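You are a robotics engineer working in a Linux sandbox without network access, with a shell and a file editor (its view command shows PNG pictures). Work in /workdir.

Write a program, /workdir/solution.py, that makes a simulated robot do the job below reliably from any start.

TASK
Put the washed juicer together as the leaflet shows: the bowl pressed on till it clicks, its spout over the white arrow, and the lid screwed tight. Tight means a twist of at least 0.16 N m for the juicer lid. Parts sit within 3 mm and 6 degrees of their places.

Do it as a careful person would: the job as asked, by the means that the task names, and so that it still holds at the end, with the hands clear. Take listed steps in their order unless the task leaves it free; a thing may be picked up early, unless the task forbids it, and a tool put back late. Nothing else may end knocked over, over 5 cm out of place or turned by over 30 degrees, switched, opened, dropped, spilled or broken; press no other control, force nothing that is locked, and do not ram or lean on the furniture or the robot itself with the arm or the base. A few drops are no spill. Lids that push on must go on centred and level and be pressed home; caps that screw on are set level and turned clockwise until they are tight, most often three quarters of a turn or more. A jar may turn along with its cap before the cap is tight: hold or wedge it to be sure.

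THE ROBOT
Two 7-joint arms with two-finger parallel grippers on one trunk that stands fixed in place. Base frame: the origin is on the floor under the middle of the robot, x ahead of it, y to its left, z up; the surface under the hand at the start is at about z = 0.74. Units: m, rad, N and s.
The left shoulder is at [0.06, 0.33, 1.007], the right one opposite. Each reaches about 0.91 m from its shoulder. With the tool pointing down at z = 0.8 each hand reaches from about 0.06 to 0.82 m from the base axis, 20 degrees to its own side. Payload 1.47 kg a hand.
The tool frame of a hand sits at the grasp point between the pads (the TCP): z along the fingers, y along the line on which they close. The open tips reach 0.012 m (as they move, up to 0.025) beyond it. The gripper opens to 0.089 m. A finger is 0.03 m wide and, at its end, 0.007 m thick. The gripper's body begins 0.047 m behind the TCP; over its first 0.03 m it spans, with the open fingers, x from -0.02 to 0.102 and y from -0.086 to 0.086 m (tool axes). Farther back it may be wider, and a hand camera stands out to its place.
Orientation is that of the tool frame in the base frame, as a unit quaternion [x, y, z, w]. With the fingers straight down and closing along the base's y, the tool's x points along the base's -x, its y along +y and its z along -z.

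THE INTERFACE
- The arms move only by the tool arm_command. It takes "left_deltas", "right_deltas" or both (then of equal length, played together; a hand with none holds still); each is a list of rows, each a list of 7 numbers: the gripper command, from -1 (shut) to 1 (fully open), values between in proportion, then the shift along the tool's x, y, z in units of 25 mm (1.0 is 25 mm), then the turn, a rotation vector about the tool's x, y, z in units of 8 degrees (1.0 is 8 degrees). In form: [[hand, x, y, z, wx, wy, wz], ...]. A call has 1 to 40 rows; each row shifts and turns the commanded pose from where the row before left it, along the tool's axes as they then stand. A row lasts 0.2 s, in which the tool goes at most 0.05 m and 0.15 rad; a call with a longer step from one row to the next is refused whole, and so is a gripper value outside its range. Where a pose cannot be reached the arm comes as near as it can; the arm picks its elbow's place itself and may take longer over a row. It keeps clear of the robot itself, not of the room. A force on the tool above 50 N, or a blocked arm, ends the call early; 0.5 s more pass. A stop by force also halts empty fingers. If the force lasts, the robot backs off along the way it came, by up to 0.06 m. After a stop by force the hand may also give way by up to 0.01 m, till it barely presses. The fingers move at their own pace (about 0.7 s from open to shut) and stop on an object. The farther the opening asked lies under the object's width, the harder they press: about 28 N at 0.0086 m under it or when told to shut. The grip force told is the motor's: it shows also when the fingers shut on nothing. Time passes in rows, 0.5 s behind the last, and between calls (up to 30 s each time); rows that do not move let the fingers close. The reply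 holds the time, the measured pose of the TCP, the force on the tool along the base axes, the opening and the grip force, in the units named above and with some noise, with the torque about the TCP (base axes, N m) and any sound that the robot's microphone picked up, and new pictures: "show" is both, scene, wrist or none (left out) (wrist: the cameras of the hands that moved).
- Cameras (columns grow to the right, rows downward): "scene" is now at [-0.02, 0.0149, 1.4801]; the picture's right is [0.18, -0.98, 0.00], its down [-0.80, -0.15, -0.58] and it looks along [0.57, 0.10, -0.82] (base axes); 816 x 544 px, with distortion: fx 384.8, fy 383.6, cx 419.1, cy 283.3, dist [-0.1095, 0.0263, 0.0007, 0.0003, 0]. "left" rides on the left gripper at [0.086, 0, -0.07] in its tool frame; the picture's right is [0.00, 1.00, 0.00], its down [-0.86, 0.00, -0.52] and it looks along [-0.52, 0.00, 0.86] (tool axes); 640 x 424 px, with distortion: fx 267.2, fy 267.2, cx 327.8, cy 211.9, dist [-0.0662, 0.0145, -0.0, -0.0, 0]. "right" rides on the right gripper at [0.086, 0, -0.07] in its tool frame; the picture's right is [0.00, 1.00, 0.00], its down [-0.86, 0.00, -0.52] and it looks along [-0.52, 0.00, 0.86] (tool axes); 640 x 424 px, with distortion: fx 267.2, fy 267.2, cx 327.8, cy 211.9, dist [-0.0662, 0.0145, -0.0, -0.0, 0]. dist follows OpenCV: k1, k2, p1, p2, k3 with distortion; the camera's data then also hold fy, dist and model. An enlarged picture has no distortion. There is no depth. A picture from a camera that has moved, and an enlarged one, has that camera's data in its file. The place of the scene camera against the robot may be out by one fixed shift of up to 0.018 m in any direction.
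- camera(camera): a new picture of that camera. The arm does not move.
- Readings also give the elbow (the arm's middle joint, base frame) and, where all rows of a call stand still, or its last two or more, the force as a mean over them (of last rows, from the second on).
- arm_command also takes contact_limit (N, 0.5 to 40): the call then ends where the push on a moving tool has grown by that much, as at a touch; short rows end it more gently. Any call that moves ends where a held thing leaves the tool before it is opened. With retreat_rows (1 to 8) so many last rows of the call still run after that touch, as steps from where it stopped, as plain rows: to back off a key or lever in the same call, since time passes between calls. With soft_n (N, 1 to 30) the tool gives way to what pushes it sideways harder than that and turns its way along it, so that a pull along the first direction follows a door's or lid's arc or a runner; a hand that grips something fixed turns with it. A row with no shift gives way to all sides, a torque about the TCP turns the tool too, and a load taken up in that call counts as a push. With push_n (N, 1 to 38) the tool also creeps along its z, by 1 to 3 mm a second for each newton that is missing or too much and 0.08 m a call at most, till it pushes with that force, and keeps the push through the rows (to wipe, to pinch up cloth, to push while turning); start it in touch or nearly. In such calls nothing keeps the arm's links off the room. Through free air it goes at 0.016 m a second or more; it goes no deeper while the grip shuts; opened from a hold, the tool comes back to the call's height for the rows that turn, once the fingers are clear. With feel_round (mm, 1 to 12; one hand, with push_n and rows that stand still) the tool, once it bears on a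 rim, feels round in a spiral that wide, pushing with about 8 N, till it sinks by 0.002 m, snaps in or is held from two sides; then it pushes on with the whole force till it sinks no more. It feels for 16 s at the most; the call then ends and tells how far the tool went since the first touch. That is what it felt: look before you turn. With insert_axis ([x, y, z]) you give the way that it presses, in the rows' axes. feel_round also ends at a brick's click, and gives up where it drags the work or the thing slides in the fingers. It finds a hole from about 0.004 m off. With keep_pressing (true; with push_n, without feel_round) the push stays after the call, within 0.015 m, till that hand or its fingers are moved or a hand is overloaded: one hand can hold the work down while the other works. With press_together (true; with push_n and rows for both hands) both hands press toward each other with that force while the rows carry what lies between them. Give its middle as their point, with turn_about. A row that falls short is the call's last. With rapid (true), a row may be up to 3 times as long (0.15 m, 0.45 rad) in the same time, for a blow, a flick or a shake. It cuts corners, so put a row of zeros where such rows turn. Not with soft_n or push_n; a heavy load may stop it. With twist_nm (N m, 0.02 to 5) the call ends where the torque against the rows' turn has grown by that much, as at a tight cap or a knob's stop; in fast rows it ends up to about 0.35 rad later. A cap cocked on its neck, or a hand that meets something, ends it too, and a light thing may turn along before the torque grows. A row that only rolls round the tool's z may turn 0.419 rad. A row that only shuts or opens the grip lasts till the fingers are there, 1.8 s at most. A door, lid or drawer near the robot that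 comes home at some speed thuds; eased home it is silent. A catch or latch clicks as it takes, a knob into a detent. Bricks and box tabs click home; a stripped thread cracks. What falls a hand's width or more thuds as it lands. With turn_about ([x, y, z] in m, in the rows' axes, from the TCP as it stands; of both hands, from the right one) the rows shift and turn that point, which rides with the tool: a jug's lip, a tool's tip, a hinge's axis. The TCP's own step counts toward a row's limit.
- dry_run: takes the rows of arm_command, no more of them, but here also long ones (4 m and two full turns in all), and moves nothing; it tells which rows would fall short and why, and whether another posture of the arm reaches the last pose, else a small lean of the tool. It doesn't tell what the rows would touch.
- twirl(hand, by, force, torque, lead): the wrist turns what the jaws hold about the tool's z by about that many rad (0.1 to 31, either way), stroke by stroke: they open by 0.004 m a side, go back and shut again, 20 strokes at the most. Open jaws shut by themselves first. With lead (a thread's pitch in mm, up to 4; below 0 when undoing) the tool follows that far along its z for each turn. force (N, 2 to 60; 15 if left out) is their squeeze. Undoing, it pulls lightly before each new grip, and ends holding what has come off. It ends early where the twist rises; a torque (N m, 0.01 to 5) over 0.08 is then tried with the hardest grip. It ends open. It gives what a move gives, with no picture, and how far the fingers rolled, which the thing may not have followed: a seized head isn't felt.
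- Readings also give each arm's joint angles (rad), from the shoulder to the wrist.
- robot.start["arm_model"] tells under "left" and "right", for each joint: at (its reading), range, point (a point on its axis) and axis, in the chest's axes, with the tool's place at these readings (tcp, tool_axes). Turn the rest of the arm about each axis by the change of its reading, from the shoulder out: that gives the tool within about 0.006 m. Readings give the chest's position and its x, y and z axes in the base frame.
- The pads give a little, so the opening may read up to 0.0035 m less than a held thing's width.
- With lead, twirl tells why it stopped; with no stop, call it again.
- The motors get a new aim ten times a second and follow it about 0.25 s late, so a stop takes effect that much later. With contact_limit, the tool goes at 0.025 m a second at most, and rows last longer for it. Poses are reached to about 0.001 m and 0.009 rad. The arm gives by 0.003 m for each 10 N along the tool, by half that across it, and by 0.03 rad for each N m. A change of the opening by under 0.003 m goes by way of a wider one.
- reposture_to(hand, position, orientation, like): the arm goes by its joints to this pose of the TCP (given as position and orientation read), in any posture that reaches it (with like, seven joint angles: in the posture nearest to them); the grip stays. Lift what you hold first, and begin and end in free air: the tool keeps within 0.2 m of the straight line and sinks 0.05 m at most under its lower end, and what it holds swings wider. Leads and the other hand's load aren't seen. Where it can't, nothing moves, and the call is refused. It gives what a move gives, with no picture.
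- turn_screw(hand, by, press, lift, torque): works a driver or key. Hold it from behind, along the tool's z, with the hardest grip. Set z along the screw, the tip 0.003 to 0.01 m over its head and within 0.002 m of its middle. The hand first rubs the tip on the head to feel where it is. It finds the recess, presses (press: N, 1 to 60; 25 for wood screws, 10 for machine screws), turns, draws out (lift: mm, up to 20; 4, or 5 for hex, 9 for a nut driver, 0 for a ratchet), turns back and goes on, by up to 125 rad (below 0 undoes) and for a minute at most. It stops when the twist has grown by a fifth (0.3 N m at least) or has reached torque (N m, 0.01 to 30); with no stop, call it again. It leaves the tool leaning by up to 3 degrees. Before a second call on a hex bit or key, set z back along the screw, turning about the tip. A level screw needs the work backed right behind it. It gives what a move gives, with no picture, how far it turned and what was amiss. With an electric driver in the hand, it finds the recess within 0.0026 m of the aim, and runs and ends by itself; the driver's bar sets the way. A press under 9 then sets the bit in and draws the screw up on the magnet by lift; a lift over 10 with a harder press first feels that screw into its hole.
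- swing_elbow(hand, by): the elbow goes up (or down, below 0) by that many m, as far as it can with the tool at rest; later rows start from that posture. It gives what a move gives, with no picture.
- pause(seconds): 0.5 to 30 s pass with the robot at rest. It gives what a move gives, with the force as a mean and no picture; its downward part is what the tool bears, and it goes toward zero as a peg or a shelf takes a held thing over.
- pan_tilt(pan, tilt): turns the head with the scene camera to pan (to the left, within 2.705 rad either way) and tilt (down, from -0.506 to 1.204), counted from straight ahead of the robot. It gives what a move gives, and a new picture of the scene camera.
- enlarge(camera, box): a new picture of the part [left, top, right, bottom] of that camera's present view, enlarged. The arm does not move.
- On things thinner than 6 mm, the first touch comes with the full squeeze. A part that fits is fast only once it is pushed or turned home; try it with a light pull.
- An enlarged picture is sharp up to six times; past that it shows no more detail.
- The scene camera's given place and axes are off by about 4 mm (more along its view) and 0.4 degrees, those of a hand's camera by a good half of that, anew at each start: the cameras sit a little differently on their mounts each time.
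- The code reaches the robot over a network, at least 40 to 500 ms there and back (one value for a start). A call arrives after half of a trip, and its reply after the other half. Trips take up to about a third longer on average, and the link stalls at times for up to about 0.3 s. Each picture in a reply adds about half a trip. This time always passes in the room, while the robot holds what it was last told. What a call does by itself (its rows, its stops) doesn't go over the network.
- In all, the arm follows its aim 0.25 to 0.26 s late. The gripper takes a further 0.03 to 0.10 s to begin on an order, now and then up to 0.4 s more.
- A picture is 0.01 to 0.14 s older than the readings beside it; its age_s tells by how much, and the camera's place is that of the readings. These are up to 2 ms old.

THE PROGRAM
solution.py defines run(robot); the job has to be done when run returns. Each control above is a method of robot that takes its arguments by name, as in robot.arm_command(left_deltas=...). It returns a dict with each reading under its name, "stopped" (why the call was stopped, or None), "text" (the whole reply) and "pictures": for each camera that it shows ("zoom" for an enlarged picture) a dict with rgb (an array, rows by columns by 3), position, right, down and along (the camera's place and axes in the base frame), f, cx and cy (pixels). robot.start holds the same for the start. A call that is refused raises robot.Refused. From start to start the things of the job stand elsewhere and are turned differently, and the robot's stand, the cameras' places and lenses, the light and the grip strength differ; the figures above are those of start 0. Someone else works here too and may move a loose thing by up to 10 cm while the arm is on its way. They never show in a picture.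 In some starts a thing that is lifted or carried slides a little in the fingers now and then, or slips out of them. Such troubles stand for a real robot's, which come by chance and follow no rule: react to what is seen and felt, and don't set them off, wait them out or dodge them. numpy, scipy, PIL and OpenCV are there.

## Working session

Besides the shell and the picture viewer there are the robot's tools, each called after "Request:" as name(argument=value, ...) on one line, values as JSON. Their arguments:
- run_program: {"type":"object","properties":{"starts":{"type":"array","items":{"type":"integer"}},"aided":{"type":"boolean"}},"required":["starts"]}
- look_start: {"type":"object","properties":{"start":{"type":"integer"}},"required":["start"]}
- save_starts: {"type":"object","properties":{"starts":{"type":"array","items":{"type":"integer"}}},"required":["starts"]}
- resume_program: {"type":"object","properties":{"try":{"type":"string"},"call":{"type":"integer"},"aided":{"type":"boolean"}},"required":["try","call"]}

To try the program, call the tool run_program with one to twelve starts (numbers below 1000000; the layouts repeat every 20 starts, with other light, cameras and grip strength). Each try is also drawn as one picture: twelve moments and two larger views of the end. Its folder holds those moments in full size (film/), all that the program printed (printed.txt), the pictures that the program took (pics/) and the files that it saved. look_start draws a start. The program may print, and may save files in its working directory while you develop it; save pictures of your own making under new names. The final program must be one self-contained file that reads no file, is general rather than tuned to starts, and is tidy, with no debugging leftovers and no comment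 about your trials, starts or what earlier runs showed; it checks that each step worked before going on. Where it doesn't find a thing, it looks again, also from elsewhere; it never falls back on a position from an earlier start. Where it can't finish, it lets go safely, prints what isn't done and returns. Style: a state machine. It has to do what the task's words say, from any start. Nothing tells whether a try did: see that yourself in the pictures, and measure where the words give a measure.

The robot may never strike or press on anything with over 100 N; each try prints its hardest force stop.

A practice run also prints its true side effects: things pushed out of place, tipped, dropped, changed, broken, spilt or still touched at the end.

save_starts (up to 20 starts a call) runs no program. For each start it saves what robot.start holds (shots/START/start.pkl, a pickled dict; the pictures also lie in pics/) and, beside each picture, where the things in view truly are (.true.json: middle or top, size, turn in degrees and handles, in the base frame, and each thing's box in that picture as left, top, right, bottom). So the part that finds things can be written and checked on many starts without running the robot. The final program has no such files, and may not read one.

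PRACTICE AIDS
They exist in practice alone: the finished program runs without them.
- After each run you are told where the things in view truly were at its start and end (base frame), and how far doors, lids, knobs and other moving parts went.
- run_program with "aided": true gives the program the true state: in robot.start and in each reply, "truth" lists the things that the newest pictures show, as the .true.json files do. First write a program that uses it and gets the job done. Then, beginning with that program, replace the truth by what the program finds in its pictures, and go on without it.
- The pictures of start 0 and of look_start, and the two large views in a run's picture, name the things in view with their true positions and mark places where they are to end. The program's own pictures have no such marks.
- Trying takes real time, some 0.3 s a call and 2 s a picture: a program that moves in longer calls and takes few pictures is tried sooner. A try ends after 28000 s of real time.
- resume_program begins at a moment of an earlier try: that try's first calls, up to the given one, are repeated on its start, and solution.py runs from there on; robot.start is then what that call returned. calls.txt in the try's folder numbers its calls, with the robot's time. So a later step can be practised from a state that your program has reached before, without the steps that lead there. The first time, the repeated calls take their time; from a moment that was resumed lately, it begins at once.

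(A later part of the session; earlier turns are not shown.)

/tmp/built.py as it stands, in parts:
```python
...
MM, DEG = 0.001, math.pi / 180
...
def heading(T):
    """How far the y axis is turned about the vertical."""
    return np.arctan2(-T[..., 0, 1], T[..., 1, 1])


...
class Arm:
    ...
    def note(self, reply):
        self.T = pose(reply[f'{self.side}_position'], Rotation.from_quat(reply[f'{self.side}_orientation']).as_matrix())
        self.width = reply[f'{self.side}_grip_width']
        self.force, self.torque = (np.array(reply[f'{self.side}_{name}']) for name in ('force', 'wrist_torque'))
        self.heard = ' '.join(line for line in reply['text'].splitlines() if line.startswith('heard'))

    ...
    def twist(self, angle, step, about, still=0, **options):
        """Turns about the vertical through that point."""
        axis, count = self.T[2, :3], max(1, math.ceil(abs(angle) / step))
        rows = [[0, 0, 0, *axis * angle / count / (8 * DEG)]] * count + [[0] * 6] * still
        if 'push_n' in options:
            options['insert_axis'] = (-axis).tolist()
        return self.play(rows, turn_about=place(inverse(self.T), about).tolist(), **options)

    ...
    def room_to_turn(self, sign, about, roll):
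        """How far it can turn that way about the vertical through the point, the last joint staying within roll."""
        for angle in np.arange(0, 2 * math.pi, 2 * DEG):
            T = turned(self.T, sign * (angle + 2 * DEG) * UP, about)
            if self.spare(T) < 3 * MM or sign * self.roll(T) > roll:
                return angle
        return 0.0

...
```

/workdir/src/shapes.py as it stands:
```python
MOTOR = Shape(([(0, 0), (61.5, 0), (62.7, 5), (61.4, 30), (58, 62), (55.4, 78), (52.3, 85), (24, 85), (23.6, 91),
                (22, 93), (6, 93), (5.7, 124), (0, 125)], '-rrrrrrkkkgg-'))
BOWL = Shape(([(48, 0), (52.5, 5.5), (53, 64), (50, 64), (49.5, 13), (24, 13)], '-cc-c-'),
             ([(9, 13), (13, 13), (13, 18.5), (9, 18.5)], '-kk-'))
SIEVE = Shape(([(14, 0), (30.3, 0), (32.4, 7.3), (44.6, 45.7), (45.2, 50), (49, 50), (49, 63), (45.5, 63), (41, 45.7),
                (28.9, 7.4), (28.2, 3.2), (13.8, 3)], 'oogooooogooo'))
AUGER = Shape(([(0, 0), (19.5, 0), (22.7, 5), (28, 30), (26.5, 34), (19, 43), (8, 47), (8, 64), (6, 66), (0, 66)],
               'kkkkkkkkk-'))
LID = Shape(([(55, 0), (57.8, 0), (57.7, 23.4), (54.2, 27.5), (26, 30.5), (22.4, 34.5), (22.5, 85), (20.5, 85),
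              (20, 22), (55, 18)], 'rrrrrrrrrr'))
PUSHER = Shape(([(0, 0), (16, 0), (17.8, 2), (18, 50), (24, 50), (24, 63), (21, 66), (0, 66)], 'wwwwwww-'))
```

```bash
cd /workdir && cat src/e_planning.py
```

```text
# ---------------------------------------------------------------- the parts, and plans to move them

@dataclass(frozen=True)
class Grip:
    """A way to hold a part: across its axis, or by its wall at that radius. The tips reach down to lowest."""
    lowest: float
    width: float
    opening: float
    leans: tuple
    radius: float = 0.0

    def poses(self):
        """Each lean of the tool against the part's axis, with the tool's pose in the part's frame."""
        for lean in sorted({sign * degrees * DEG for degrees in self.leans for sign in (-1, 1)}):
            R = turn([0, lean, 0]) @ DOWN
            height = self.lowest + 9 * MM * max(math.cos(lean), 0) + 15 * MM * abs(math.sin(lean))
            for y in sorted({-self.radius, self.radius}):
                yield lean, pose(np.array([0, y, height]) - PAD * R[:, 2], R)


@dataclass(eq=False)
class Part:
    name: str
    shape: Shape
    colour: str
    edges: float                # the share of its outline that a clear picture shows
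    seat: float = 0.0           # its foot's height over the table once it is in place
    slack: float = 0.0          # how much higher it may stand before it is pressed or turned home
    steepest: float = 0.0       # the largest lean of the tool with which it can be put in
    rocks: float = 0.0          # the tilt from which it safely rocks back upright
    grips: tuple = ()           # the first one serves to put it in
    X: np.ndarray = None

    def shown(self, match, share=0.6):
        return match.edges > share * self.edges and match.colour > 0.15


def juicer_parts():
    """The loose parts in the leaflet's order."""
    steep = (45, 60, 75, 90)
    return [
        Part('bowl', BOWL, CLEAR, 0.35, 0.085, 8 * MM, 20 * DEG, 30 * DEG,
             (Grip(0.043, 0.005, 0.034, (0, 10, 20), 0.051), Grip(0.049, 0.005, 0.034, (30, *steep), 0.051))),
        Part('sieve', SIEVE, ORANGE, 0.55, 0.099, 3 * MM, 15 * DEG, 20 * DEG,
             (Grip(0.053, 0.007, 0.03, (0, 8, 15), 0.046), Grip(0.05, 0.007, 0.03, (25, 35, 45, 55, 70), 0.046),
              Grip(0.0, 0.068, 0.089, (105, 120, 135, 150)))),
        Part('auger', AUGER, BLACK, 0.4, 0.1045, 24 * MM, 30 * DEG, 15 * DEG,
             (Grip(0.049, 0.016, 0.045, (0, 10, 20, 30, *steep)), Grip(0.016, 0.054, 0.08, (60, 75, 90, 105)))),
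        Part('lid', LID, RED, 0.55, 0.14, 8.5 * MM, 20 * DEG, 30 * DEG,
             (Grip(0.046, 0.045, 0.072, (0, 7, 14, 20, 30, *steep)),)),
        Part('pusher', PUSHER, WHITE, 0.5, 0.1745, 8 * MM, 30 * DEG, 8 * DEG,
             (Grip(0.051, 0.048, 0.074, (0, 10, 20, 30, *steep)), Grip(0.015, 0.036, 0.07, (90, 105, 120, 135, 150))))]


@dataclass
class Plan:
    cost: float
    arm: Arm
    grip: Grip
    grasp: np.ndarray           # the tool's pose in the part's frame
    goal: np.ndarray            # the part's pose at the end
    seating: bool


SPINS = np.array([pose(R=rz(angle)) for angle in np.arange(0, 360, 15) * DEG])
NOZZLE = Shape(([(0, 0), (12, 0), (12, 42), (0, 42)], 'kkk-'))
NOZZLE_POSES = [pose((0.052, 0, 0.019), turn([0, 90 * DEG, 0])), pose((0, 0.036, 0.026), turn([-90 * DEG, 0, 0]))]


class Table:
    """What a view from the head shows of the table: the leaflet that stands on it, clutter, and free places."""

    def __init__(self, view, motor, things, front):
        kernel = np.ones((3, 3), np.uint8)
        green = overhead(view, view.table) > 0.5
        bare = cv2.morphologyEx(np.uint8(green & (overhead(view, view.light) > -0.7)), cv2.MORPH_OPEN, kernel)
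        behind = abs(PLAN[0, :, 1] - motor[1, 3]) < 0.12
        self.leaflet = float(np.percentile((PLAN[..., 0] * bare).max(0)[behind], 60)) - 6 * MM
        self.leaflet = max(self.leaflet, motor[0, 3] + 2 * MOTOR.radius)
        unknown = cv2.erode(np.uint8(overhead(view, uncovered(view, things)) > 0.5), kernel, iterations=2)
        clutter = cv2.morphologyEx(unknown * ~green * (PLAN[..., 0] > front), cv2.MORPH_OPEN, kernel)
        self.clutter = cv2.distanceTransform(1 - clutter, cv2.DIST_L2, 5) * PLAN_CELL
        self.free = cv2.distanceTransform(bare, cv2.DIST_L2, 5) * PLAN_CELL * (PLAN[..., 0] > front)

    def gap(self, centres, radii, things):
        """The least distance of the spheres from the things and from the leaflet, which leans back."""
        x, z = centres[..., 0], centres[..., 2] - TABLE
        gap = np.maximum(0.93 * (self.leaflet + 0.4 * z - x), z - 0.27)
        return np.minimum((gap - radii).min(-1), gap_to(centres, radii, things))

    def clutter_gap(self, centres, radii):
        cells = np.clip(np.round((centres - PLAN[0, 0])[..., :2] / PLAN_CELL), 0, np.array(PLAN.shape[:2]) - 1).astype(int)
        above = np.maximum(centres[..., 2] - TABLE - 0.045, 0)
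        return (np.hypot(self.clutter[cells[..., 0], cells[..., 1]], above) - radii).min(-1)

    def places(self, radius, near):
        """Well spread free places for a thing of that radius, the nearest first."""
        chosen, free = [], PLAN[self.free > radius + 0.025]
        for spot in free[np.argsort(np.linalg.norm(free - near, axis=1))]:
            if len(chosen) < 14 and all(np.linalg.norm(spot - other) > 0.05 for other in chosen):
                chosen.append(spot)
        return chosen


def gap_to(centres, radii, things):
    gaps = [(shape.distance(place(inverse(X), centres)) - radii).min(-1) for shape, X in things]
    return np.min(gaps + [np.ones(centres.shape[:-2])], 0)


def backed(T, back, up=0.0):
    """The poses drawn back along the tool and raised."""
    T = T.copy()
    T[..., :3, 3] += up * UP - back * T[..., :3, 2]
    return T


class Planner:
    """Chooses the hand and the grasp for one part, and where to take it."""

    def __init__(self, table, part, things, stack):
        self.table, self.part, self.things, self.stack = table, part, things, stack
        self.top = max(place(X, shape.cage)[:, 2].max() for shape, X in things + stack)

    def strain(self, arm, T, width, rise, keep_off, close_by):
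        """What speaks against each of the poses T: infinite where the hand can't go there and rise from there."""
        centres, radii = arm.spheres(T, width)
        spare, roll = np.minimum(arm.spare(T), arm.spare(backed(T, 0, rise))), abs(arm.roll(T))
        gap, lean = self.table.gap(centres, radii, keep_off), np.arccos(np.clip(-T[..., 2, 2], -1, 1))
        inward = (T[..., :2, 2] * unit(arm.shoulder[:2] - T[..., :2, 3])).sum(-1).clip(0)
        possible = ((spare > 6 * MM) & (roll < arm.ROLL) & (gap > 3 * MM) & (gap_to(centres, radii, close_by) > MM)
                    & ((centres[..., 2] - radii).min(-1) > TABLE + 1.5 * MM) & (abs(T[..., 2, 1]) < 0.35) & (lean < 1.4))
        cost = (30 * (0.04 - spare).clip(0) + 60 * (0.03 - gap).clip(0) + 0.1 * roll + (roll - 2.2).clip(0)
                + 40 * (0.015 - self.table.clutter_gap(centres, radii)).clip(0) + 0.7 * lean + lean ** 4 + 3 * inward ** 2)
        return np.where(possible, cost, np.inf)

    def picks(self, arms):
        """For each hand and grip: the grasps all round the part, and their costs."""
        part, own = self.part, [(self.part.shape, self.part.X)]
        spins = pose(R=rz(azimuth(part.X[2, :3]))) @ SPINS
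        aloft = place(part.X, part.shape.cage)[:, 2].min() > TABLE + 0.04
        keep_off, close_by = (self.things, own + self.stack) if aloft else (self.things + self.stack, own)
        for arm in arms:
            for grip in part.grips:
                for lean, G in grip.poses():
                    T = part.X @ spins @ G
                    cost = np.maximum(self.strain(arm, T, grip.opening, 0.03, keep_off, close_by),
                                      self.strain(arm, backed(T, 0.035), grip.opening, 0, keep_off, close_by))
                    if np.isfinite(cost).any():
                        yield arm, grip, lean, G, spins, cost

    def to_seat(self, arms, seat):
        rise = self.stack[0][0].height - self.part.seat + 0.015
        for arm, grip, lean, G, spins, pick in self.picks(arms):
            if grip is self.part.grips[0] and abs(lean) < self.part.steepest + DEG:
                put = self.strain(arm, seat @ spins @ G, grip.width + 0.014, rise, self.things, [])
                i, j = [np.argmin(pick + put)] * 2 if self.part.shape is BOWL else (np.argmin(pick), np.argmin(put))
                cost = pick[i] + put[j] + 10 * abs(lean) * (self.part.shape is LID)
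                yield Plan(cost, arm, grip, spins[i] @ G, seat @ spins[j] @ inverse(spins[i]), True)

    def to_table(self, arms):
        spots = self.spots()
        for arm, grip, _, G, spins, pick in self.picks(arms):
            for plan in self.set_downs(arm, grip, spins[np.argmin(pick)] @ G, spots):
                plan.cost += pick.min()
                yield plan

    def spots(self):
        radius = self.part.shape.radius + 0.035 * (self.part.shape is BOWL)
        return self.table.places(radius, self.part.X[:3, 3])

    def set_downs(self, arm, grip, grasp, spots):
        """Ways to leave the held part on the table: upright if that can be, else ready to be stood up next."""
        shape, (_, motor) = self.part.shape, self.stack[0]
        square = pose(R=rz(-heading(grasp)))
        sign = 1 if (square @ grasp)[0, 2] > 0 else -1
        tilts = [(0, 0), (self.part.rocks, 1.5)]
        tilts += [(t, 10 + 3 * t) for t in shape.rest_tilts()[1:] if t < tilt(self.part.X) + 10 * DEG]
        for angle, cost in tilts if spots else ():
            at = np.array([pose(spot * [1, 1, 0]) for spot in spots])[:, None]
            goals = (at @ SPINS @ shape.resting(np.zeros(3), sign * angle) @ square).reshape(-1, 4, 4)
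            costs = (self.strain(arm, goals @ grasp, grip.opening, 0.04, self.things + self.stack, [])
                     + 4 * np.linalg.norm(goals[:, :2, 3] - (motor[:2, 3] + arm.shoulder[:2] * [0, 1] - [0.2, 0]) * [1, 0.5], axis=1)
                     + 2 * np.linalg.norm(goals[:, :2, 3] - self.part.X[:2, 3], axis=1)
                     + 2 * (angle > self.part.rocks) * (goals[:, :2, 2] * unit(goals[:, :2, 3] - arm.shoulder[:2])).sum(1))
            yield Plan(cost + costs.min(), arm, grip, grasp, goals[np.argmin(costs)], False)

    def free_path(self, arm, A, B, width):
        """A way for the empty hand that keeps off everything, or None."""
        things = self.things + self.stack + [(self.part.shape, self.part.X)] * (self.part.X is not None)
        ends = self.table.gap(*arm.spheres(np.array([A, B]), width), things).min()
        for height in (TABLE + 0.15, self.top + 0.06, self.top + 0.1):
            path = arm.route(A, B, height)
            if self.table.gap(*arm.spheres(np.array(path), width), things).min() > min(0.02, ends - 3 * MM):
                return path
        return None

    def carry_path(self, arm, A, B, grasp, width):
        """A way over everything for the hand with the part, or None. Under an overhang it first draws aside."""
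        load = place(inverse(grasp), self.part.shape.cage)
        hang = max((T[2, 3] - place(T, load)[:, 2].min()) for T in (A, B))

        def gaps(poses):
            poses, things = np.array(poses), self.things + self.stack
            return np.minimum(self.table.gap(*arm.spheres(poses, width), things),
                              self.table.gap(place(poses, load), 0, things))

        away = unit((place(A, load).mean(0) - self.stack[0][1][:3, 3]) * [1, 1, 0])
        for first in (A, moved(A, 0.01 * UP + 0.045 * away)):
            for clear in (0.015, 0.04):
                path = [first] + arm.route(first, B, self.top + clear + hang)
                if gaps(path).min() > min(5 * MM, gaps([A, B]).min() - 3 * MM):
                    return path
        return None

    def workable(self, plan):
        """Whether the ways to the part and on to its goal are free, and the arm can follow them."""
        arm, pick, put = plan.arm, self.part.X @ plan.grasp, plan.goal @ plan.grasp
        there = self.free_path(arm, arm.T, hover(arm, pick), plan.grip.opening)
        onward = self.carry_path(arm, pick, self.above_goal(plan), plan.grasp, plan.grip.width)
        return bool(there and onward) and arm.can_follow(there + [backed(pick, 0.04), pick] + onward + [put])

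    def above_goal(self, plan):
        rise = self.stack[0][0].height - self.part.seat + 0.015 if plan.seating else 0.03
        return backed(plan.goal @ plan.grasp, 0, rise)


def hover(arm, pick):
    return arm.within_reach(backed(pick, 0.04, 0.06))


def cheapest(plans, count):
    return sorted((plan for plan in plans if math.isfinite(plan.cost)), key=lambda plan: plan.cost)[:count]
```

```bash
cd /workdir && cat src/f_states.py; cat dev/wrap.py; cat tools/build.py
```

```text
# ---------------------------------------------------------------- the state machine

class Assembly:
    """Each state is a method that returns the next state; any Trouble leads to recover."""

    HEAD_TILT = 0.9
    WORKSPACE = np.array([(x, y, TABLE + z) for x in (0.33, 0.9) for y in (-0.4, 0.45) for z in (0, 0.06)])
    MAX_ROUNDS = 10
    TIGHT = 0.33

    def __init__(self, robot):
        self.robot = robot
        self.arms = [Arm(robot, side) for side in ('left', 'right')]
        self.todo = juicer_parts()
        self.base = Part('motor', MOTOR, RED, 0.55)
        self.nozzles, self.faults = [], []
        self.head_shift, self.front = np.zeros(3), math.inf
        self.table = self.plan = self.scene = None
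        self.arrow_known = False
        self.rounds = self.misses = 0

    def run(self):
        state = self.survey
        while state:
            try:
                state = state()
            except (Trouble, self.robot.Refused) as trouble:
                print(f'{state.__name__}: {trouble}')
                self.rounds += 1
                state = self.report if self.rounds > self.MAX_ROUNDS + 4 else self.recover

    # ------------------------------------------------------------ what is known

    @property
    def part(self):
        return self.todo[0]

    @property
    def axis(self):
        return self.base.X[:3, 3]

    def things(self, without=None):
        return [(p.shape, p.X) for p in (self.base, *self.todo) if p is not without and p.X is not None]

    def planner(self):
        stack = [(self.base.shape, self.base.X)] + [(NOZZLE, self.base.X @ X) for X in self.nozzles]
        return Planner(self.table, self.part, [(p.shape, p.X) for p in self.todo[1:] if p.X is not None], stack)

    def height_over_seat(self):
        return (self.arm.T @ inverse(self.plan.grasp))[2, 3] - TABLE - self.part.seat

    def use(self, arm):
        for other in self.arms:
            if other is not arm:
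                other.park()
        self.arm = arm

    # ------------------------------------------------------------ looking

    def turn_head(self, pan):
        self.scene = View(self.robot.pan_tilt(pan=pan, tilt=self.HEAD_TILT)['pictures']['scene'])
        self.scene.T = moved(self.scene.T, self.head_shift)
        return self.scene

    def enlarged(self, points):
        uv = np.clip(self.scene.project(points), 0, self.scene.size)
        box = [int(edge) for edge in (*uv.min(0), *uv.max(0))]
        view = View(self.robot.enlarge(camera='scene', box=box)['pictures']['zoom'])
        view.T = moved(view.T, self.head_shift)
        return view

    def locate(self, view, part, doubt, anywhere=True):
        """Finds the part in the view, first where it was, then standing elsewhere, then fallen over."""
        others, shape = self.things(part), part.shape
        matches = [] if part.X is None else [follow_up(view, shape, part.X, others, doubt)]
        if not part.shown(best_of(matches), 0.8):
            area = PLAN[..., 0] < (self.table.leaflet if self.table else self.WORKSPACE[:, 0].max())
            spots = blobs(view, shape, part.colour, others, area)
            matches.append(find_standing(view, shape, spots, others))
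            if anywhere and not part.shown(best_of(matches), 0.9):
                matches.append(find_fallen(view, shape, spots[:4], others))
                matches.append(find_on_top(view, shape, self.base.shape, self.base.X, part.seat))
        match = best_of(match for match in matches if part.shown(match))
        if not part.shown(match):
            return False
        X = match.X if part.X is None else swung_onto(part.X, match.X)
        if shape is BOWL and tilt(X) < 30 * DEG:
            angle, seen = spout_turn(view, X)
            if seen < 0.3:
                return False
            X = X @ pose(R=rz(angle))
        part.X = X
        return True

    def watch(self, doubt):
        """Looks at the part from the hand till it is seen at rest. Returns how far it is from where it was."""
        part, first, unseen = self.part, self.part.X, 0
        for _ in range(6):
            before = part.X
            if not self.locate(self.arm.look(), part, doubt):
                unseen += 1
                if unseen == 2:
                    break
            elif displacement(part.shape, before, part.X) < 1.5 * doubt:
                return displacement(part.shape, first, part.X)
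        raise Trouble(f'the {part.name} is not where it was')

    def look_in_hand(self):
        """Measures anew how the part sits in the fingers."""
        part, arm = self.part, self.arm
        view = arm.look()
        X = arm.T @ inverse(self.plan.grasp)
        match = follow_in_hand(view, part.shape, X, arm.T)
        if not part.shown(match, 0.85):
            wide = follow_in_hand(view, part.shape, X, arm.T, 3)
            match = best_of([match, follow_in_hand(view, part.shape, wide.X, arm.T)])
        if not part.shown(match, 0.55):
            raise Trouble(f'the {part.name} has shifted in the fingers')
        X = match.X
        if part.shape is BOWL and self.plan.seating:
            angle, seen = spout_turn(view, X, 20 * DEG)
            X = X @ pose(R=rz(angle * (seen > 0.25)))
        self.plan.grasp = inverse(X) @ arm.T
        return view, X

    # ------------------------------------------------------------ states: finding things

    def survey(self):
        for arm in (self.arm, *self.arms):
            arm.park()
        if not self.todo or self.rounds > self.MAX_ROUNDS:
            return self.report
        self.turn_head(0.0)
        view, before = self.enlarged(self.WORKSPACE), self.base.X
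        if not self.locate(view, self.base, 5 * MM, anywhere=False):
            if not any(self.locate(self.turn_head(pan), self.base, 5 * MM, anywhere=False) for pan in (0.4, -0.4)):
                raise Trouble('the motor is not to be seen')
        if before is not None and apart(before, self.base.X) < 8 * MM:
            self.base.X = before
        elif self.base.shape is MOTOR:
            self.arrow_known = False
        for part in sorted(self.todo, key=lambda p: -p.shape.radius):
            self.locate(view, part, 5 * MM, anywhere=part is self.part)
        if self.table is None:
            self.front = min(X[0, 3] for _, X in self.things())
        self.table = Table(view, self.base.X, self.things(), self.front)
        if not self.arrow_known:
            return self.read_arrow
        if any(arm.correction is None for arm in self.arms):
            return self.calibrate_hands
        return self.search if self.part.X is None else self.choose

    def read_arrow(self):
        view = self.enlarged(place(self.base.X, 1.2 * MOTOR.cage - 0.01 * UP))
        match = fit(view, MOTOR, self.base.X, freedoms((2 * MM, 2 * MM, 15 * MM), axes=view.T[:3, :3]), rounds=4)
        angle, seen = arrow_turn(view, match.X)
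        if self.base.shown(match):
            self.head_shift = self.head_shift + (TABLE - match.X[2, 3]) * UP
            self.base.X = pose([*match.X[:2, 3], TABLE], match.X[:3, :3])
            if seen > 0.3:
                self.base.X, self.arrow_known = self.base.X @ pose(R=rz(angle)), True
        return self.calibrate_hands

    def calibrate_hands(self):
        """Each hand camera looks at the motor from three sides, which shows how it sits on its mount."""
        for arm in self.arms:
            if arm.correction is not None and self.arrow_known:
                continue
            self.use(arm)
            views = []
            for roll, back in ((-2.2, 0.0), (0.0, 0.05), (2.2, 0.0)):
                arm.follow(arm.route(arm.T, viewpoint(arm, self.axis + 0.085 * UP, 0.105 + back, roll, back), 0.95))
                views.append(arm.look())
            correction, X, seen = calibrate(views, self.base.X)
            if seen < 0.8 * self.base.edges:
                raise Trouble('the motor has moved')
            if arm is self.arms[0] and arm.correction is None:
                self.head_shift = self.head_shift + X[:3, 3] - self.axis
            arm.correction, self.base.X = correction, X
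            angle, seen = max((arrow_turn(view, X) for view in views), key=lambda found: found[1])
            if seen > 0.3 and not self.arrow_known:
                self.base.X, self.arrow_known = X @ pose(R=rz(angle)), True
        if not self.arrow_known:
            raise Trouble('the arrow is not to be seen')
        return self.survey

    def search(self):
        """Looks for the part to both sides with the head, then round the juicer with the hands."""
        for pan in (0.35, -0.35):
            if self.locate(self.turn_head(pan), self.part, 5 * MM):
                return self.choose
        for arm in self.arms:
            self.use(arm)
            side = np.sign(arm.shoulder[1])
            for ahead, aside, roll in ((0.06, 0.15, 2.0), (0.06, 0.15, -2.0), (-0.12, 0.15, 0.0), (0.0, 0.3, 0.0)):
                T = viewpoint(arm, self.axis + [ahead, side * aside, 0], 0.27, side * roll)
                path = self.planner().free_path(arm, arm.T, T, arm.width)
                if path:
                    arm.follow(path)
                    if self.locate(arm.look(), self.part, 5 * MM):
                        return self.choose
        self.rounds += self.MAX_ROUNDS // 2
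        raise Trouble(f'the {self.part.name} is not to be seen')

    # ------------------------------------------------------------ states: fetching a part

    def choose(self):
        planner, seat = self.planner(), moved(self.base.X, self.part.seat * UP)
        for plans in (planner.to_seat(self.arms, seat), planner.to_table(self.arms)):
            for plan in cheapest(plans, 15):
                if planner.workable(plan):
                    self.plan, self.misses = plan, 0
                    self.use(plan.arm)
                    return self.approach
        self.rounds += 2
        raise Trouble(f'no way to take hold of the {self.part.name}')

    def approach(self):
        arm, plan = self.arm, self.plan
        path = self.planner().free_path(arm, arm.T, hover(arm, self.part.X @ plan.grasp), plan.grip.opening)
        if not path:
            raise Trouble('the way to the part is not free')
        arm.set_opening(plan.grip.opening)
        arm.follow(path)
        return self.plan_anew() if self.watch(8 * MM) > 12 * MM else self.close_in

    def close_in(self):
        arm, part, grasp = self.arm, self.part, self.plan.grasp
        for _ in range(4):
            if arm.feel(arm.within_reach(backed(part.X @ grasp, 0.04)), 5):
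                raise Trouble('the hand touched something')
            shift = self.watch(3 * MM)
            if shift < 12 * MM:
                arm.follow([arm.within_reach(backed(part.X @ grasp, 0.035))])
                touched = arm.feel(part.X @ grasp, 4)
                shift = self.watch(3 * MM)
                off = place(inverse(part.X @ grasp), arm.T[:3, 3])
                if shift < 4 * MM and np.linalg.norm(off) < 6 * MM:
                    return self.take_hold
                arm.follow([arm.within_reach(backed(arm.T, 0.04))], 0.015)
                if touched and shift < 4 * MM:
                    raise Trouble('the fingers touched something')
            if shift > 12 * MM:
                return self.plan_anew()
        raise Trouble(f'the {part.name} does not stay in place')

    def plan_anew(self):
        self.arm.follow([self.arm.within_reach(backed(self.arm.T, 0, max(0.0, TABLE + 0.16 - self.arm.T[2, 3])))])
        self.rounds += 0.25
        return self.survey if self.rounds > self.MAX_ROUNDS else self.choose

    def take_hold(self):
        arm, part, plan = self.arm, self.part, self.plan
        arm.move_fingers(0)
        if not 0.5 * plan.grip.width < arm.width < plan.grip.width + 9 * MM or arm.width < plan.grip.width - 9 * MM:
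            raise Trouble(f'the fingers did not close on the {part.name}')
        match = follow_up(arm.look(), part.shape, part.X, self.things(part), 2 * MM)
        part.X = match.X if part.shown(match, 0.7) else part.X
        plan.grasp, arm.holding = inverse(part.X) @ arm.T, plan.grip.width
        if arm.feel(backed(arm.T, 0, 8 * MM), 8):
            if plan.seating and abs(self.height_over_seat()) < part.slack + 4 * MM:
                return self.fasten
            raise Trouble(f'the {part.name} is stuck')
        return self.carry

    def carry(self):
        arm, plan, planner = self.arm, self.plan, self.planner()
        above = planner.above_goal(plan)
        beside = arm.within_reach(moved(above, -0.07 * above[:3, 0] * [1, 1, 0]))
        for end in (beside, above) if plan.seating else (above,):
            path = planner.carry_path(arm, arm.T, end, plan.grasp, plan.grip.width)
            if path and (end is above or arm.can_follow(path + [above])):
                arm.follow(path, 0.03)
                return self.align if plan.seating else self.set_down
        raise Trouble(f'the way for the {self.part.name} is not free')

    def set_down(self):
        arm, plan = self.arm, self.plan
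        self.look_in_hand()
        arm.follow([arm.within_reach(backed(plan.goal @ plan.grasp, 0, 0.02))], 0.02)
        arm.feel(backed(plan.goal @ plan.grasp, 0, -6 * MM), 3)
        return self.let_go

    def let_go(self):
        self.arm.move_fingers(self.plan.grip.opening)
        self.arm.follow([self.arm.within_reach(backed(self.arm.T, 0.05))], 0.015)
        self.part.X = None
        self.rounds += 1
        return self.survey

    # ------------------------------------------------------------ states: putting a part in

    def align(self):
        """Measures the part and the stack in one picture, so that the errors of camera and arm cancel."""
        arm, plan, base = self.arm, self.plan, self.base
        view, X = self.look_in_hand()
        match = follow_up(view, base.shape, base.X, [(self.part.shape, X)], 2.5 * MM)
        if base.shown(match, 0.5):
            base.X = pose([*match.X[:2, 3], TABLE], base.X[:3, :3])
        elif not self.misses:
            raise Trouble('the juicer is not where it was')
        plan.goal = pose([*self.axis[:2], TABLE + self.part.seat], plan.goal[:3, :3])
        heights = [base.shape.height - self.part.seat + 0.012] + [0.012] * (self.part.shape is BOWL)
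        for height in heights:
            T = backed(plan.goal @ plan.grasp, 0, height)
            if height == heights[0]:
                arm.follow(arm.route(arm.T, T, T[2, 3]), 0.02)
            elif arm.feel(T, 4):
                break
            self.look_in_hand()
            arm.follow([arm.within_reach(backed(plan.goal @ plan.grasp, 0, height - 2 * MM))], 0.02)
        return self.insert

    def insert(self):
        arm, plan = self.arm, self.plan
        arm.feel(backed(plan.goal @ plan.grasp, 0, -4 * MM), 4)
        if self.height_over_seat() > self.part.slack:
            arm.press(8, 3, feel_round=4)
        return self.fasten if self.height_over_seat() < self.part.slack else self.try_again

    def try_again(self):
        self.misses += 1
        if self.arm.feel(self.arm.within_reach(backed(self.arm.T, 0, self.planner().above_goal(self.plan)[2, 3]
                                                      - self.arm.T[2, 3])), 10):
            raise Trouble(f'the {self.part.name} is stuck')
        if self.misses > 2:
            raise Trouble(f'the {self.part.name} does not go in')
        return self.carry

    def fasten(self):
        return {BOWL: self.press_bowl, AUGER: self.key_auger, LID: self.screw_lid}.get(self.part.shape, self.release)

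    def press_bowl(self):
        arm = self.arm
        for force in (12, 20, 30):
            if 'snap' in arm.heard:
                return self.release
            arm.press(force, 6)
        if 'snap' in arm.heard or arm.feel(backed(arm.T, 0, 0.02), 35):
            return self.release
        return self.try_again

    def key_auger(self):
        """Turns the auger under a light push till it drops onto the shaft and meets it, then to the middle of its play."""
        arm = self.arm
        sign = max((-1, 1), key=lambda sign: arm.room_to_turn(sign, self.axis, arm.ROLL))
        for feel_round in (False, True):
            if feel_round:
                arm.press(8, 3, feel_round=3)
                sign = -sign
            room = min(arm.room_to_turn(sign, self.axis, arm.ROLL), 70 * DEG)
            met = arm.twist(sign * room, 3 * DEG, self.axis, push_n=5, twist_nm=0.12)
            if met:
                arm.twist(-sign * 19 * DEG, 4 * DEG, self.axis, still=4, push_n=5)
            if self.height_over_seat() < 5 * MM:
                return self.release
        return self.try_again

    def screw_lid(self):
        arm, turned_by = self.arm, 0.0
        while turned_by < 3.5 * math.pi:
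            room, before = arm.room_to_turn(-1, self.axis, arm.ROLL - 0.45), arm.T
            if room > 15 * DEG:
                if arm.twist(-room, 0.14, self.axis, push_n=5, twist_nm=0.2):
                    turned_by += (heading(before) - heading(arm.T) + 0.2) % (2 * math.pi) - 0.2
                    break
            turned_by += max(room, 15 * DEG)
            self.grip_lid_anew(1)
        if self.height_over_seat() < 3.5 * MM:
            return self.tighten_lid
        while turned_by > -0.5:
            self.grip_lid_anew(-1)
            room = min(arm.room_to_turn(1, self.axis, arm.ROLL - 0.45), turned_by + 0.6)
            arm.twist(room, 0.14, self.axis)
            turned_by -= max(room, 15 * DEG)
        return self.try_again

    def grip_lid_anew(self, sign):
        """Opens, turns the hand that way as far as it goes, and takes hold of the lid again."""
        arm, plan = self.arm, self.plan
        height = TABLE + self.part.seat + self.height_over_seat()
        arm.move_fingers(plan.grip.width + 0.018)
        arm.twist(sign * arm.room_to_turn(sign, self.axis, arm.ROLL - 0.2), 0.14, self.axis)
        lid = arm.T @ inverse(plan.grasp)
        arm.follow([pose([*self.axis[:2], height], turn(righting(lid)) @ lid[:3, :3]) @ plan.grasp])
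        arm.move_fingers(0)
        arm.holding = plan.grip.width

    def tighten_lid(self):
        arm = self.arm
        for _ in range(16):
            if arm.room_to_turn(-1, self.axis, arm.ROLL) < 4 * DEG:
                self.grip_lid_anew(1)
            arm.twist(-2.5 * DEG, 1.25 * DEG, self.axis, still=3)
            if arm.torque[2] + np.cross(arm.T[:3, 3] - self.axis, arm.force)[2] > self.TIGHT:
                return self.release
        raise Trouble('the lid does not get tight')

    def release(self):
        arm = self.arm
        arm.move_fingers(self.plan.grip.width + 0.016)
        arm.follow([backed(arm.T, 0, 0.03), arm.within_reach(backed(arm.T, 0, 0.06))], 0.015)
        return self.check

    def check(self):
        part, base, view = self.part, self.base, self.arm.look()
        match = fit(view, part.shape, self.plan.goal, tumbling(self.plan.goal, 2 * MM, 2 * MM, 1.5 * DEG),
                    [(base.shape, base.X)])
        if not part.shown(match, 0.45) or displacement(part.shape, self.plan.goal, match.X) > 5 * MM:
            raise Trouble(f'the {part.name} does not sit in its place')
        if part.shape is BOWL:
            angle, seen = spout_turn(view, self.plan.goal, 20 * DEG)
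            if seen > 0.3 and abs(angle) > 6 * DEG:
                self.faults.append('the spout is not over the arrow')
            self.nozzles = [moved(X, part.seat * UP) for X in NOZZLE_POSES]
        base.shape, base.edges = base.shape.carrying(part.shape, part.seat), min(base.edges, part.edges)
        self.todo.pop(0)
        self.rounds = 0
        return self.survey

    # ------------------------------------------------------------ states: when something went wrong

    def recover(self):
        arm = self.arm
        if arm.holding:
            return self.put_back if self.plan.seating else self.lower
        if self.plan and self.todo and not arm.parked:
            self.part.X = None
            arm.move_fingers(self.plan.grip.opening)
            arm.feel(arm.within_reach(backed(arm.T, 0.035, 0.015)), 15)
        return self.survey

    def put_back(self):
        arm, planner, held = self.arm, self.planner(), self.plan
        held.seating = False
        for plan in cheapest(planner.set_downs(arm, held.grip, held.grasp, planner.spots()), 4):
            path = planner.carry_path(arm, arm.T, planner.above_goal(plan), plan.grasp, plan.grip.width)
            if path and arm.can_follow(path):
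                if arm.feel(arm.within_reach(backed(arm.T, 0, 0.01)), 10):
                    break
                self.plan = plan
                return self.carry
        return self.lower

    def lower(self):
        """Lowers what is held straight down until it rests on something."""
        self.arm.feel(backed(self.arm.T, 0, TABLE + 0.03 - self.arm.T[2, 3]), 3)
        return self.let_go

    def report(self):
        faults = self.faults + [f'the {part.name} is not in its place' for part in self.todo]
        print('Not done: ' + '; '.join(faults) + '.' if faults else 'The juicer is put together.')


def viewpoint(arm, point, distance, roll, back=0.0):
    """A pose of the hand that far from the point and aimed at it, leaning no more than its reach asks."""
    toward = azimuth(point - arm.shoulder)
    for lean in np.arange(0, 55, 5) * DEG:
        R = turn(lean * level(toward - math.pi / 2)) @ rz(toward + math.pi + roll) @ DOWN
        T = pose(point - distance * R[:, 2] - back * R[:, 0], R)
        if arm.spare(T) > 0.02:
            break
    return arm.within_reach(T)


def run(robot):
    Assembly(robot).run()


# ======================= development wrapper (not part of the final program)
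import pickle, traceback, time as _time
class Spy:
    def __init__(s, robot):
        s.r=robot; s.start=robot.start; s.Refused=robot.Refused; s.LOG=[]; s.truth={}; s.last=robot.start; s.tag='start'; s.name=None; s.n=0; s.out=open('trace.txt','w'); s.take(robot.start,'start'); s.hook=None
    def say(s,*a): print('%3d %6.1f'%(s.n,s.last['time']),*a,file=s.out); s.out.flush()
    def take(s,r,call):
        for t in r.get('truth') or []: s.truth[t['name'].replace('juicer ','')]=t
        if 'left_position' in r: s.last=r
        ex=[l for l in r['text'].split('\n') if l.startswith('heard') or 'out of reach' in l or 'fall short' in l]
        st=r.get('stopped')
        if ex or (st and 'as much as was asked' not in st): s.say('    ..',call,[e[:150] for e in ex],(st or '')[:130])
        for c,p in (r.get('pictures') or {}).items():
            q=dict(p); q['rgb']=cv2.imencode('.png',p['rgb'])[1]
            s.LOG.append(dict(tag=s.tag,name=s.name,n=s.n,cam=c,pic=q,truth=dict(s.truth),seen=[t['name'] for t in r.get('truth') or []],state={k:v for k,v in s.last.items() if k not in ('pictures','truth','arm_model')}))
    def __getattr__(s,k):
        def call(**kw):
            r=getattr(s.r,k)(**kw); s.n+=1; s.take(r,k); return r
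        return call
def _true(spy,n):
    t=spy.truth.get(n)
    if not t: return None
    c=np.array(t['centre'])
    if n=='bowl' and t['tilt']<10: c=c+rz(t['yaw']*DEG)@[-0.0110,0.0212,0]
    return c,t['tilt'],t['yaw']
def _watch(A,spy):
    def traced(name):
        f=getattr(Assembly,name)
        def g(self):
            spy.tag=name; spy.name=self.todo[0].name if self.todo else None; k=len(spy.LOG); t0=_time.process_time()
            try:
                h=globals().get('HOOK')
                nxt=h(self,spy,name) if h else None
                return nxt or f(self)
            except Exception as e:
                spy.say('  !!',name,repr(e)[:200]); raise
            finally:
                s='%-8s %-6s %s'%(name[:8],spy.name,self.arm.side[0]); p=self.todo[0] if self.todo else None
                if p and p.name==spy.name:
                    X=self.arm.T@inverse(self.plan.grasp) if self.arm.holding else p.X
                    if X is not None:
                        m=place(X,p.shape.middle); s+=' at %s t%.0f'%(np.round(m*1e3).astype(int),tilt(X)/DEG); tr=_true(spy,p.name)
                        if tr and len(spy.LOG)>k and name!='align':
                            s+=' err %s t%d'%(np.round((m-tr[0])*1e3,1),tr[1])
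                            if p.name=='bowl': s+=' yaw %.1f'%(wrap(azimuth(X[:3,0])-(tr[2]-90)*DEG)/DEG)
                    if self.arm.holding: s+=' w %.1f over %.1f'%(self.arm.width*1e3,self.height_over_seat()*1e3)
                if name=='choose' and self.plan:
                    P=self.plan; T=p.X@P.grasp; U=P.goal@P.grasp
                    s+=' plan c%.1f seat%d lam%.0f lean %.0f/%.0f roll %.1f/%.1f goal %s t%.0f'%(P.cost,P.seating,180-tilt(P.grasp)/DEG,180-tilt(T)/DEG,180-tilt(U)/DEG,P.arm.roll(T),P.arm.roll(U),np.round(P.goal[:3,3],2),tilt(P.goal)/DEG)
                if name in('calibrate_hands','read_arrow'): s+=' motor %s %.1f'%(np.round(self.axis*1e3,1),wrap(azimuth(self.base.X[:3,0])-np.pi)/DEG)
                if name=='survey' and self.table: s+=' leaflet %.3f'%self.table.leaflet
                if name.endswith('lid') or name=='key_auger': s+=' tq %.2f'%self.arm.torque[2]
                spy.say(s,'(%.1fs)'%(_time.process_time()-t0))
                for e in spy.LOG[k:]: e['X']={q.name:q.X for q in (self.base,*self.todo)}; e['corr']={a.side:a.correction for a in self.arms}; e['shift']=self.head_shift
        g.__name__=name; return g
    names='survey read_arrow calibrate_hands search choose approach close_in take_hold carry set_down let_go align insert try_again press_bowl key_auger screw_lid tighten_lid release check recover put_back lower'.split()
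    return type('Traced',(A,),{n:traced(n) for n in names if hasattr(A,n)})
def run(robot):
    spy=Spy(robot)
    try: _watch(Assembly,spy)(spy).run()
    except Exception: spy.say(traceback.format_exc()); print('CRASH')
    finally: pickle.dump(spy.LOG,open('log.pkl','wb'))
import sys,glob
src=''.join(open(f).read() for f in sorted(glob.glob('/workdir/src/[a-z]_*.py'))).replace('#SHAPES#',open('/workdir/src/shapes.py').read())
src+=''.join(open('/workdir/dev/%s.py'%a).read() for a in sys.argv[1:])
compile(src,'solution.py','exec'); open('/workdir/solution.py','w').write(src); print(src.count('\n'),'lines')
```

View /workdir/start0/pics/000_scene.png

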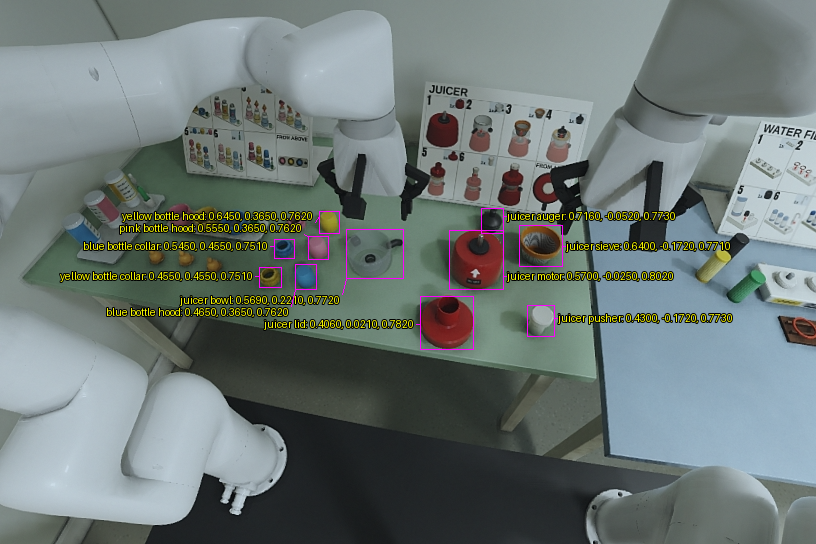

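```bash
cd /workdir && ls runs | tail -30; ls runs/019_start11; grep -n "lid" runs/019_start11/trace.txt | cut -c1-200 | head -30; echo; head -c 1500 runs/019_start11/calls.txt
```

```text
011_start25
011_start26
011_start29
011_start31
011_start33
011_start34
011_start35
011_start37
011_start39
012_start35
013_start25
014_start14
015_start7
016_start0
016_start11
016_start13
016_start15
016_start26
016_start3
016_start31
016_start35
016_start37
016_start5
017_start7
018_start0
018_start11
019_start11
019_start15
019_start3
019_start5
calls.txt
film
film.png
log.pkl
pics
printed.txt
solution.py
trace.txt
38:103  173.0 survey   lid    r at [517  80 783] t0 err [0.6 0.  0.6] t0 leaflet 0.862 (0.3s)
39:104  173.0 choose   lid    r at [517  80 783] t0 plan c0.6 seat1 lam0 lean 0/0 roll 0.1/0.1 goal [ 0.67 -0.07  0.88] t0 (0.1s)
40:106  179.1 approach lid    r at [515  79 783] t0 err [-0.6 -0.5  0.7] t0 (0.1s)
41:111  186.4 close_in lid    r at [516  80 782] t0 err [-0.1  0.1  0.4] t0 (0.2s)
42:114  189.6 take_hol lid    r at [517  80 791] t0 err [ 0.  -0.6 -0.4] t0 w 43.9 over -131.9 (0.1s)
43:116  193.4 carry    lid    r at [ 608 -111  967] t0 w 43.9 over 44.6 (0.0s)
44:120  196.3 align    lid    r at [669 -75 962] t0 w 43.9 over 39.8 (0.2s)
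45:121  199.0 insert   lid    r at [669 -75 929] t0 w 43.9 over 6.2 (0.0s)
47:127  221.7 screw_li lid    r at [669 -75 922] t0 w 43.6 over -0.8 tq 0.01 (0.0s)
48:143  246.7   !! tighten_lid Trouble('the lid does not get tight')
49:143  246.7 tighten_ lid    r at [668 -75 922] t0 w 43.6 over -0.6 tq 0.06 (0.1s)
50:143  246.7 recover  lid    r at [668 -75 922] t0 w 43.6 over -0.6 (0.0s)
51:145  248.2 put_back lid    r at [669 -75 933] t0 w 43.6 over 10.1 (0.0s)
52:146  252.7 carry    lid    r at [ 538 -195  829] t0 w 43.1 over -93.5 (0.0s)
55:148  254.0 set_down lid    r at [ 539 -194  829] t0 err [ 0.9 -0.3 -7.8] t0 w 43.1 over -93.3 (0.1s)
56:148  254.0 recover  lid    r at [ 539 -194  829] t0 w 43.1 over -93.3 (0.0s)
57:149  254.9 lower    lid    r at [ 538 -195  829] t0 w 43.1 over -93.3 (0.0s)
58:151  257.4 let_go   lid    r (0.0s)
59:156  268.0 survey   lid    r at [ 533 -193  783] t180 err [ -5.4   0.9 -54.2] t0 leaflet 0.862 (2.9s)
60:156  268.0   !! choose Trouble('no way to take hold of the lid')
61:156  268.0 choose   lid    r at [ 533 -193  783] t180 plan c0.9 seat0 lam0 lean 180/0 roll -1.0/-0.8 goal [ 0.53 -0.2   0.74] t0 (0.1s)
62:156  268.0 recover  lid    r at [ 533 -193  783] t180 (0.0s)
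63:158  271.9 survey   lid    r at [ 532 -193  783] t180 err [ -5.5   0.9 -54.2] t0 leaflet 0.862 (2.9s)
64:158  271.9   !! choose Trouble('no way to take hold of the lid')
65:158  271.9 choose   lid    r at [ 532 -193  783] t180 plan c0.9 seat0 lam0 lean 180/0 roll -1.0/-0.8 goal [ 0.53 -0.2   0.74] t0 (0.1s)
66:158  271.9 recover  lid    r at [ 532 -193  783] t180 (0.0s)
67:160  276.1 survey   lid    r at [ 532 -193  783] t180 err [ -5.6   1.  -54.3] t0 leaflet 0.862 (2.7s)
68:160  276.1   !! choose Trouble('no way to take hold of the lid')
69:160  276.1 choose   lid    r at [ 532 -193  783] t180 plan c0.9 seat0 lam0 lean 180/0 roll -1.0/-0.8 goal [ 0.53 -0.2   0.74] t0 (0.1s)
70:160  276.1 recover  lid    r at [ 532 -193  783] t180 (0.0s)

1 3.5 s reposture_to
2 7.0 s reposture_to
3 8.1 s pan_tilt
4 8.3 s enlarge
5 9.6 s enlarge
6 16.1 s arm_command
7 16.1 s camera
8 20.7 s arm_command
9 20.8 s camera
10 25.4 s arm_command
11 25.4 s camera
12 32.2 s arm_command
13 33.9 s reposture_to
14 39.1 s arm_command
15 39.2 s camera
16 43.2 s arm_command
17 43.3 s camera
18 47.3 s arm_command
19 47.4 s camera
20 54.3 s arm_command
21 57.4 s reposture_to
22 58.5 s pan_tilt
23 58.6 s enlarge
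24 59.2 s dry_run
25 63.9 s arm_command
26 64.0 s camera
27 67.7 s arm_command
28 67.8 s camera
29 68.7 s arm_command
30 71.0 s arm_command
31 71.1 s camera
32 72.4 s arm_command
33 72.4 s camera
34 73.7 s arm_command
35 73.8 s dry_run
36 78.3 s arm_command
37 78.3 s camera
38 80.2 s arm_command
39 80.3 s camera
40 81.2 s arm_command
41 83.9 s arm_command
42 83.9 s camera
43 84.8 s arm_command
44 86.5 s arm_command
45 87.4 s arm_command
46 89.0 s arm_command
47 89.0 s camera
48 95.3 s arm_command
49 97.1 s reposture_to
50 98.1 s pan_tilt
51 98.3 s enlarge
52 98.8 s dry_run
53 103.9 s arm_command
54 104.0 s camera
55 108.4 s arm_command
56 108.5 s camera
57 109.3 s arm_command
58 111.7 s arm_command
59 111.8 s camera
60 113.0 s arm_command
61 113.1 s camera
62 114.4 s arm_command
63 114.5 s dry_run
64 118.2 s arm_command
65 118.3 s camera
66 120.2 s arm_command
67 120.2 s camera
68 121.1 s arm_command
69 125.2 s arm_command
70 126.2 s arm_command
71 127.7 s arm_command
72 127.8 s camera
73 133.1 s arm_command
74 133.9 s reposture_to
75 1
```

```bash
cd /workdir && sed -n 118,132p runs/019_start11/calls.txt; sed -n 45,47p runs/019_start11/trace.txt | cut -c1-300; cat runs/019_start11/printed.txt | head; ls runs/019_start11/film
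mkdir -p exp && cat > dev/e_lid.py <<'EOF'

def _arm(robot, side, command):
    a=Arm.__new__(Arm); sign=1 if side=='left' else -1
    a.robot,a.side=robot,side; a.shoulder=np.array([0.06,sign*0.33,1.007]); a.command,a.holding,a.parked,a.correction=command,None,False,None
    a.note(robot.start); return a
def run(robot):
    a=_arm(robot,'right',-1.0); axis=np.array([0.669,-0.075,0.74])
    def show(t): print(t,'p',np.round(a.T[:3,3]*1e3,1),'h %.1f'%(heading(a.T)/DEG),'F',a.force,'tq',a.torque,a.heard)
    show('start')
    for i in range(40):
        room=a.room_to_turn(-1,axis,a.ROLL-0.1)
        if room<10*DEG: break
        hit=a.twist(-min(room,12*DEG),3*DEG,axis,push_n=5,twist_nm=0.12)
        show('hit' if hit else 'go')
        if hit: break
    for i in range(14):
        a.twist(-2*DEG,1*DEG,axis,still=3); show('t')
        if 'pop' in a.heard or abs(a.torque[2])>0.6: break
    r=robot.camera(camera='scene')
    print([(t['name'],t['centre'],t['yaw']) for t in r['truth'] if 'juicer' in t['name']])
EOF
python3 tools/build.py e_lid
```

```text
118 195.4 s arm_command
119 195.4 s camera
120 196.3 s arm_command
121 199.0 s arm_command
122 203.0 s arm_command
123 204.4 s arm_command
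124 211.9 s arm_command
125 212.7 s arm_command
126 214.3 s arm_command
127 221.7 s arm_command
128 223.3 s arm_command
129 224.9 s arm_command
130 226.4 s arm_command
131 228.0 s arm_command
132 229.6 s arm_command
121  199.0 insert   lid    r at [669 -75 929] t0 w 43.9 over 6.2 (0.0s)
127  221.7     .. arm_command ['heard: pop'] stopped in row 31 (right hand): the torque grew by the amount asked; the commanded pose is now the measured one
127  221.7 screw_li lid    r at [669 -75 922] t0 w 43.6 over -0.8 tq 0.01 (0.0s)
tighten_lid: the lid does not get tight
set_down: stopped in row 2 (right hand): the force on the tool passed its limit at 50 N (the readings are from after the stop); the commanded pose is now the measured one
choose: no way to take hold of the lid
choose: no way to take hold of the lid
choose: no way to take hold of the lid
Not done: the lid is not in its place; the pusher is not in its place.
00_0s.png
01_25s.png
02_47s.png
03_71s.png
04_89s.png
05_112s.png
06_133s.png
07_162s.png
08_183s.png
09_234s.png
10_266s.png
11_276s.png
1475 lines
```

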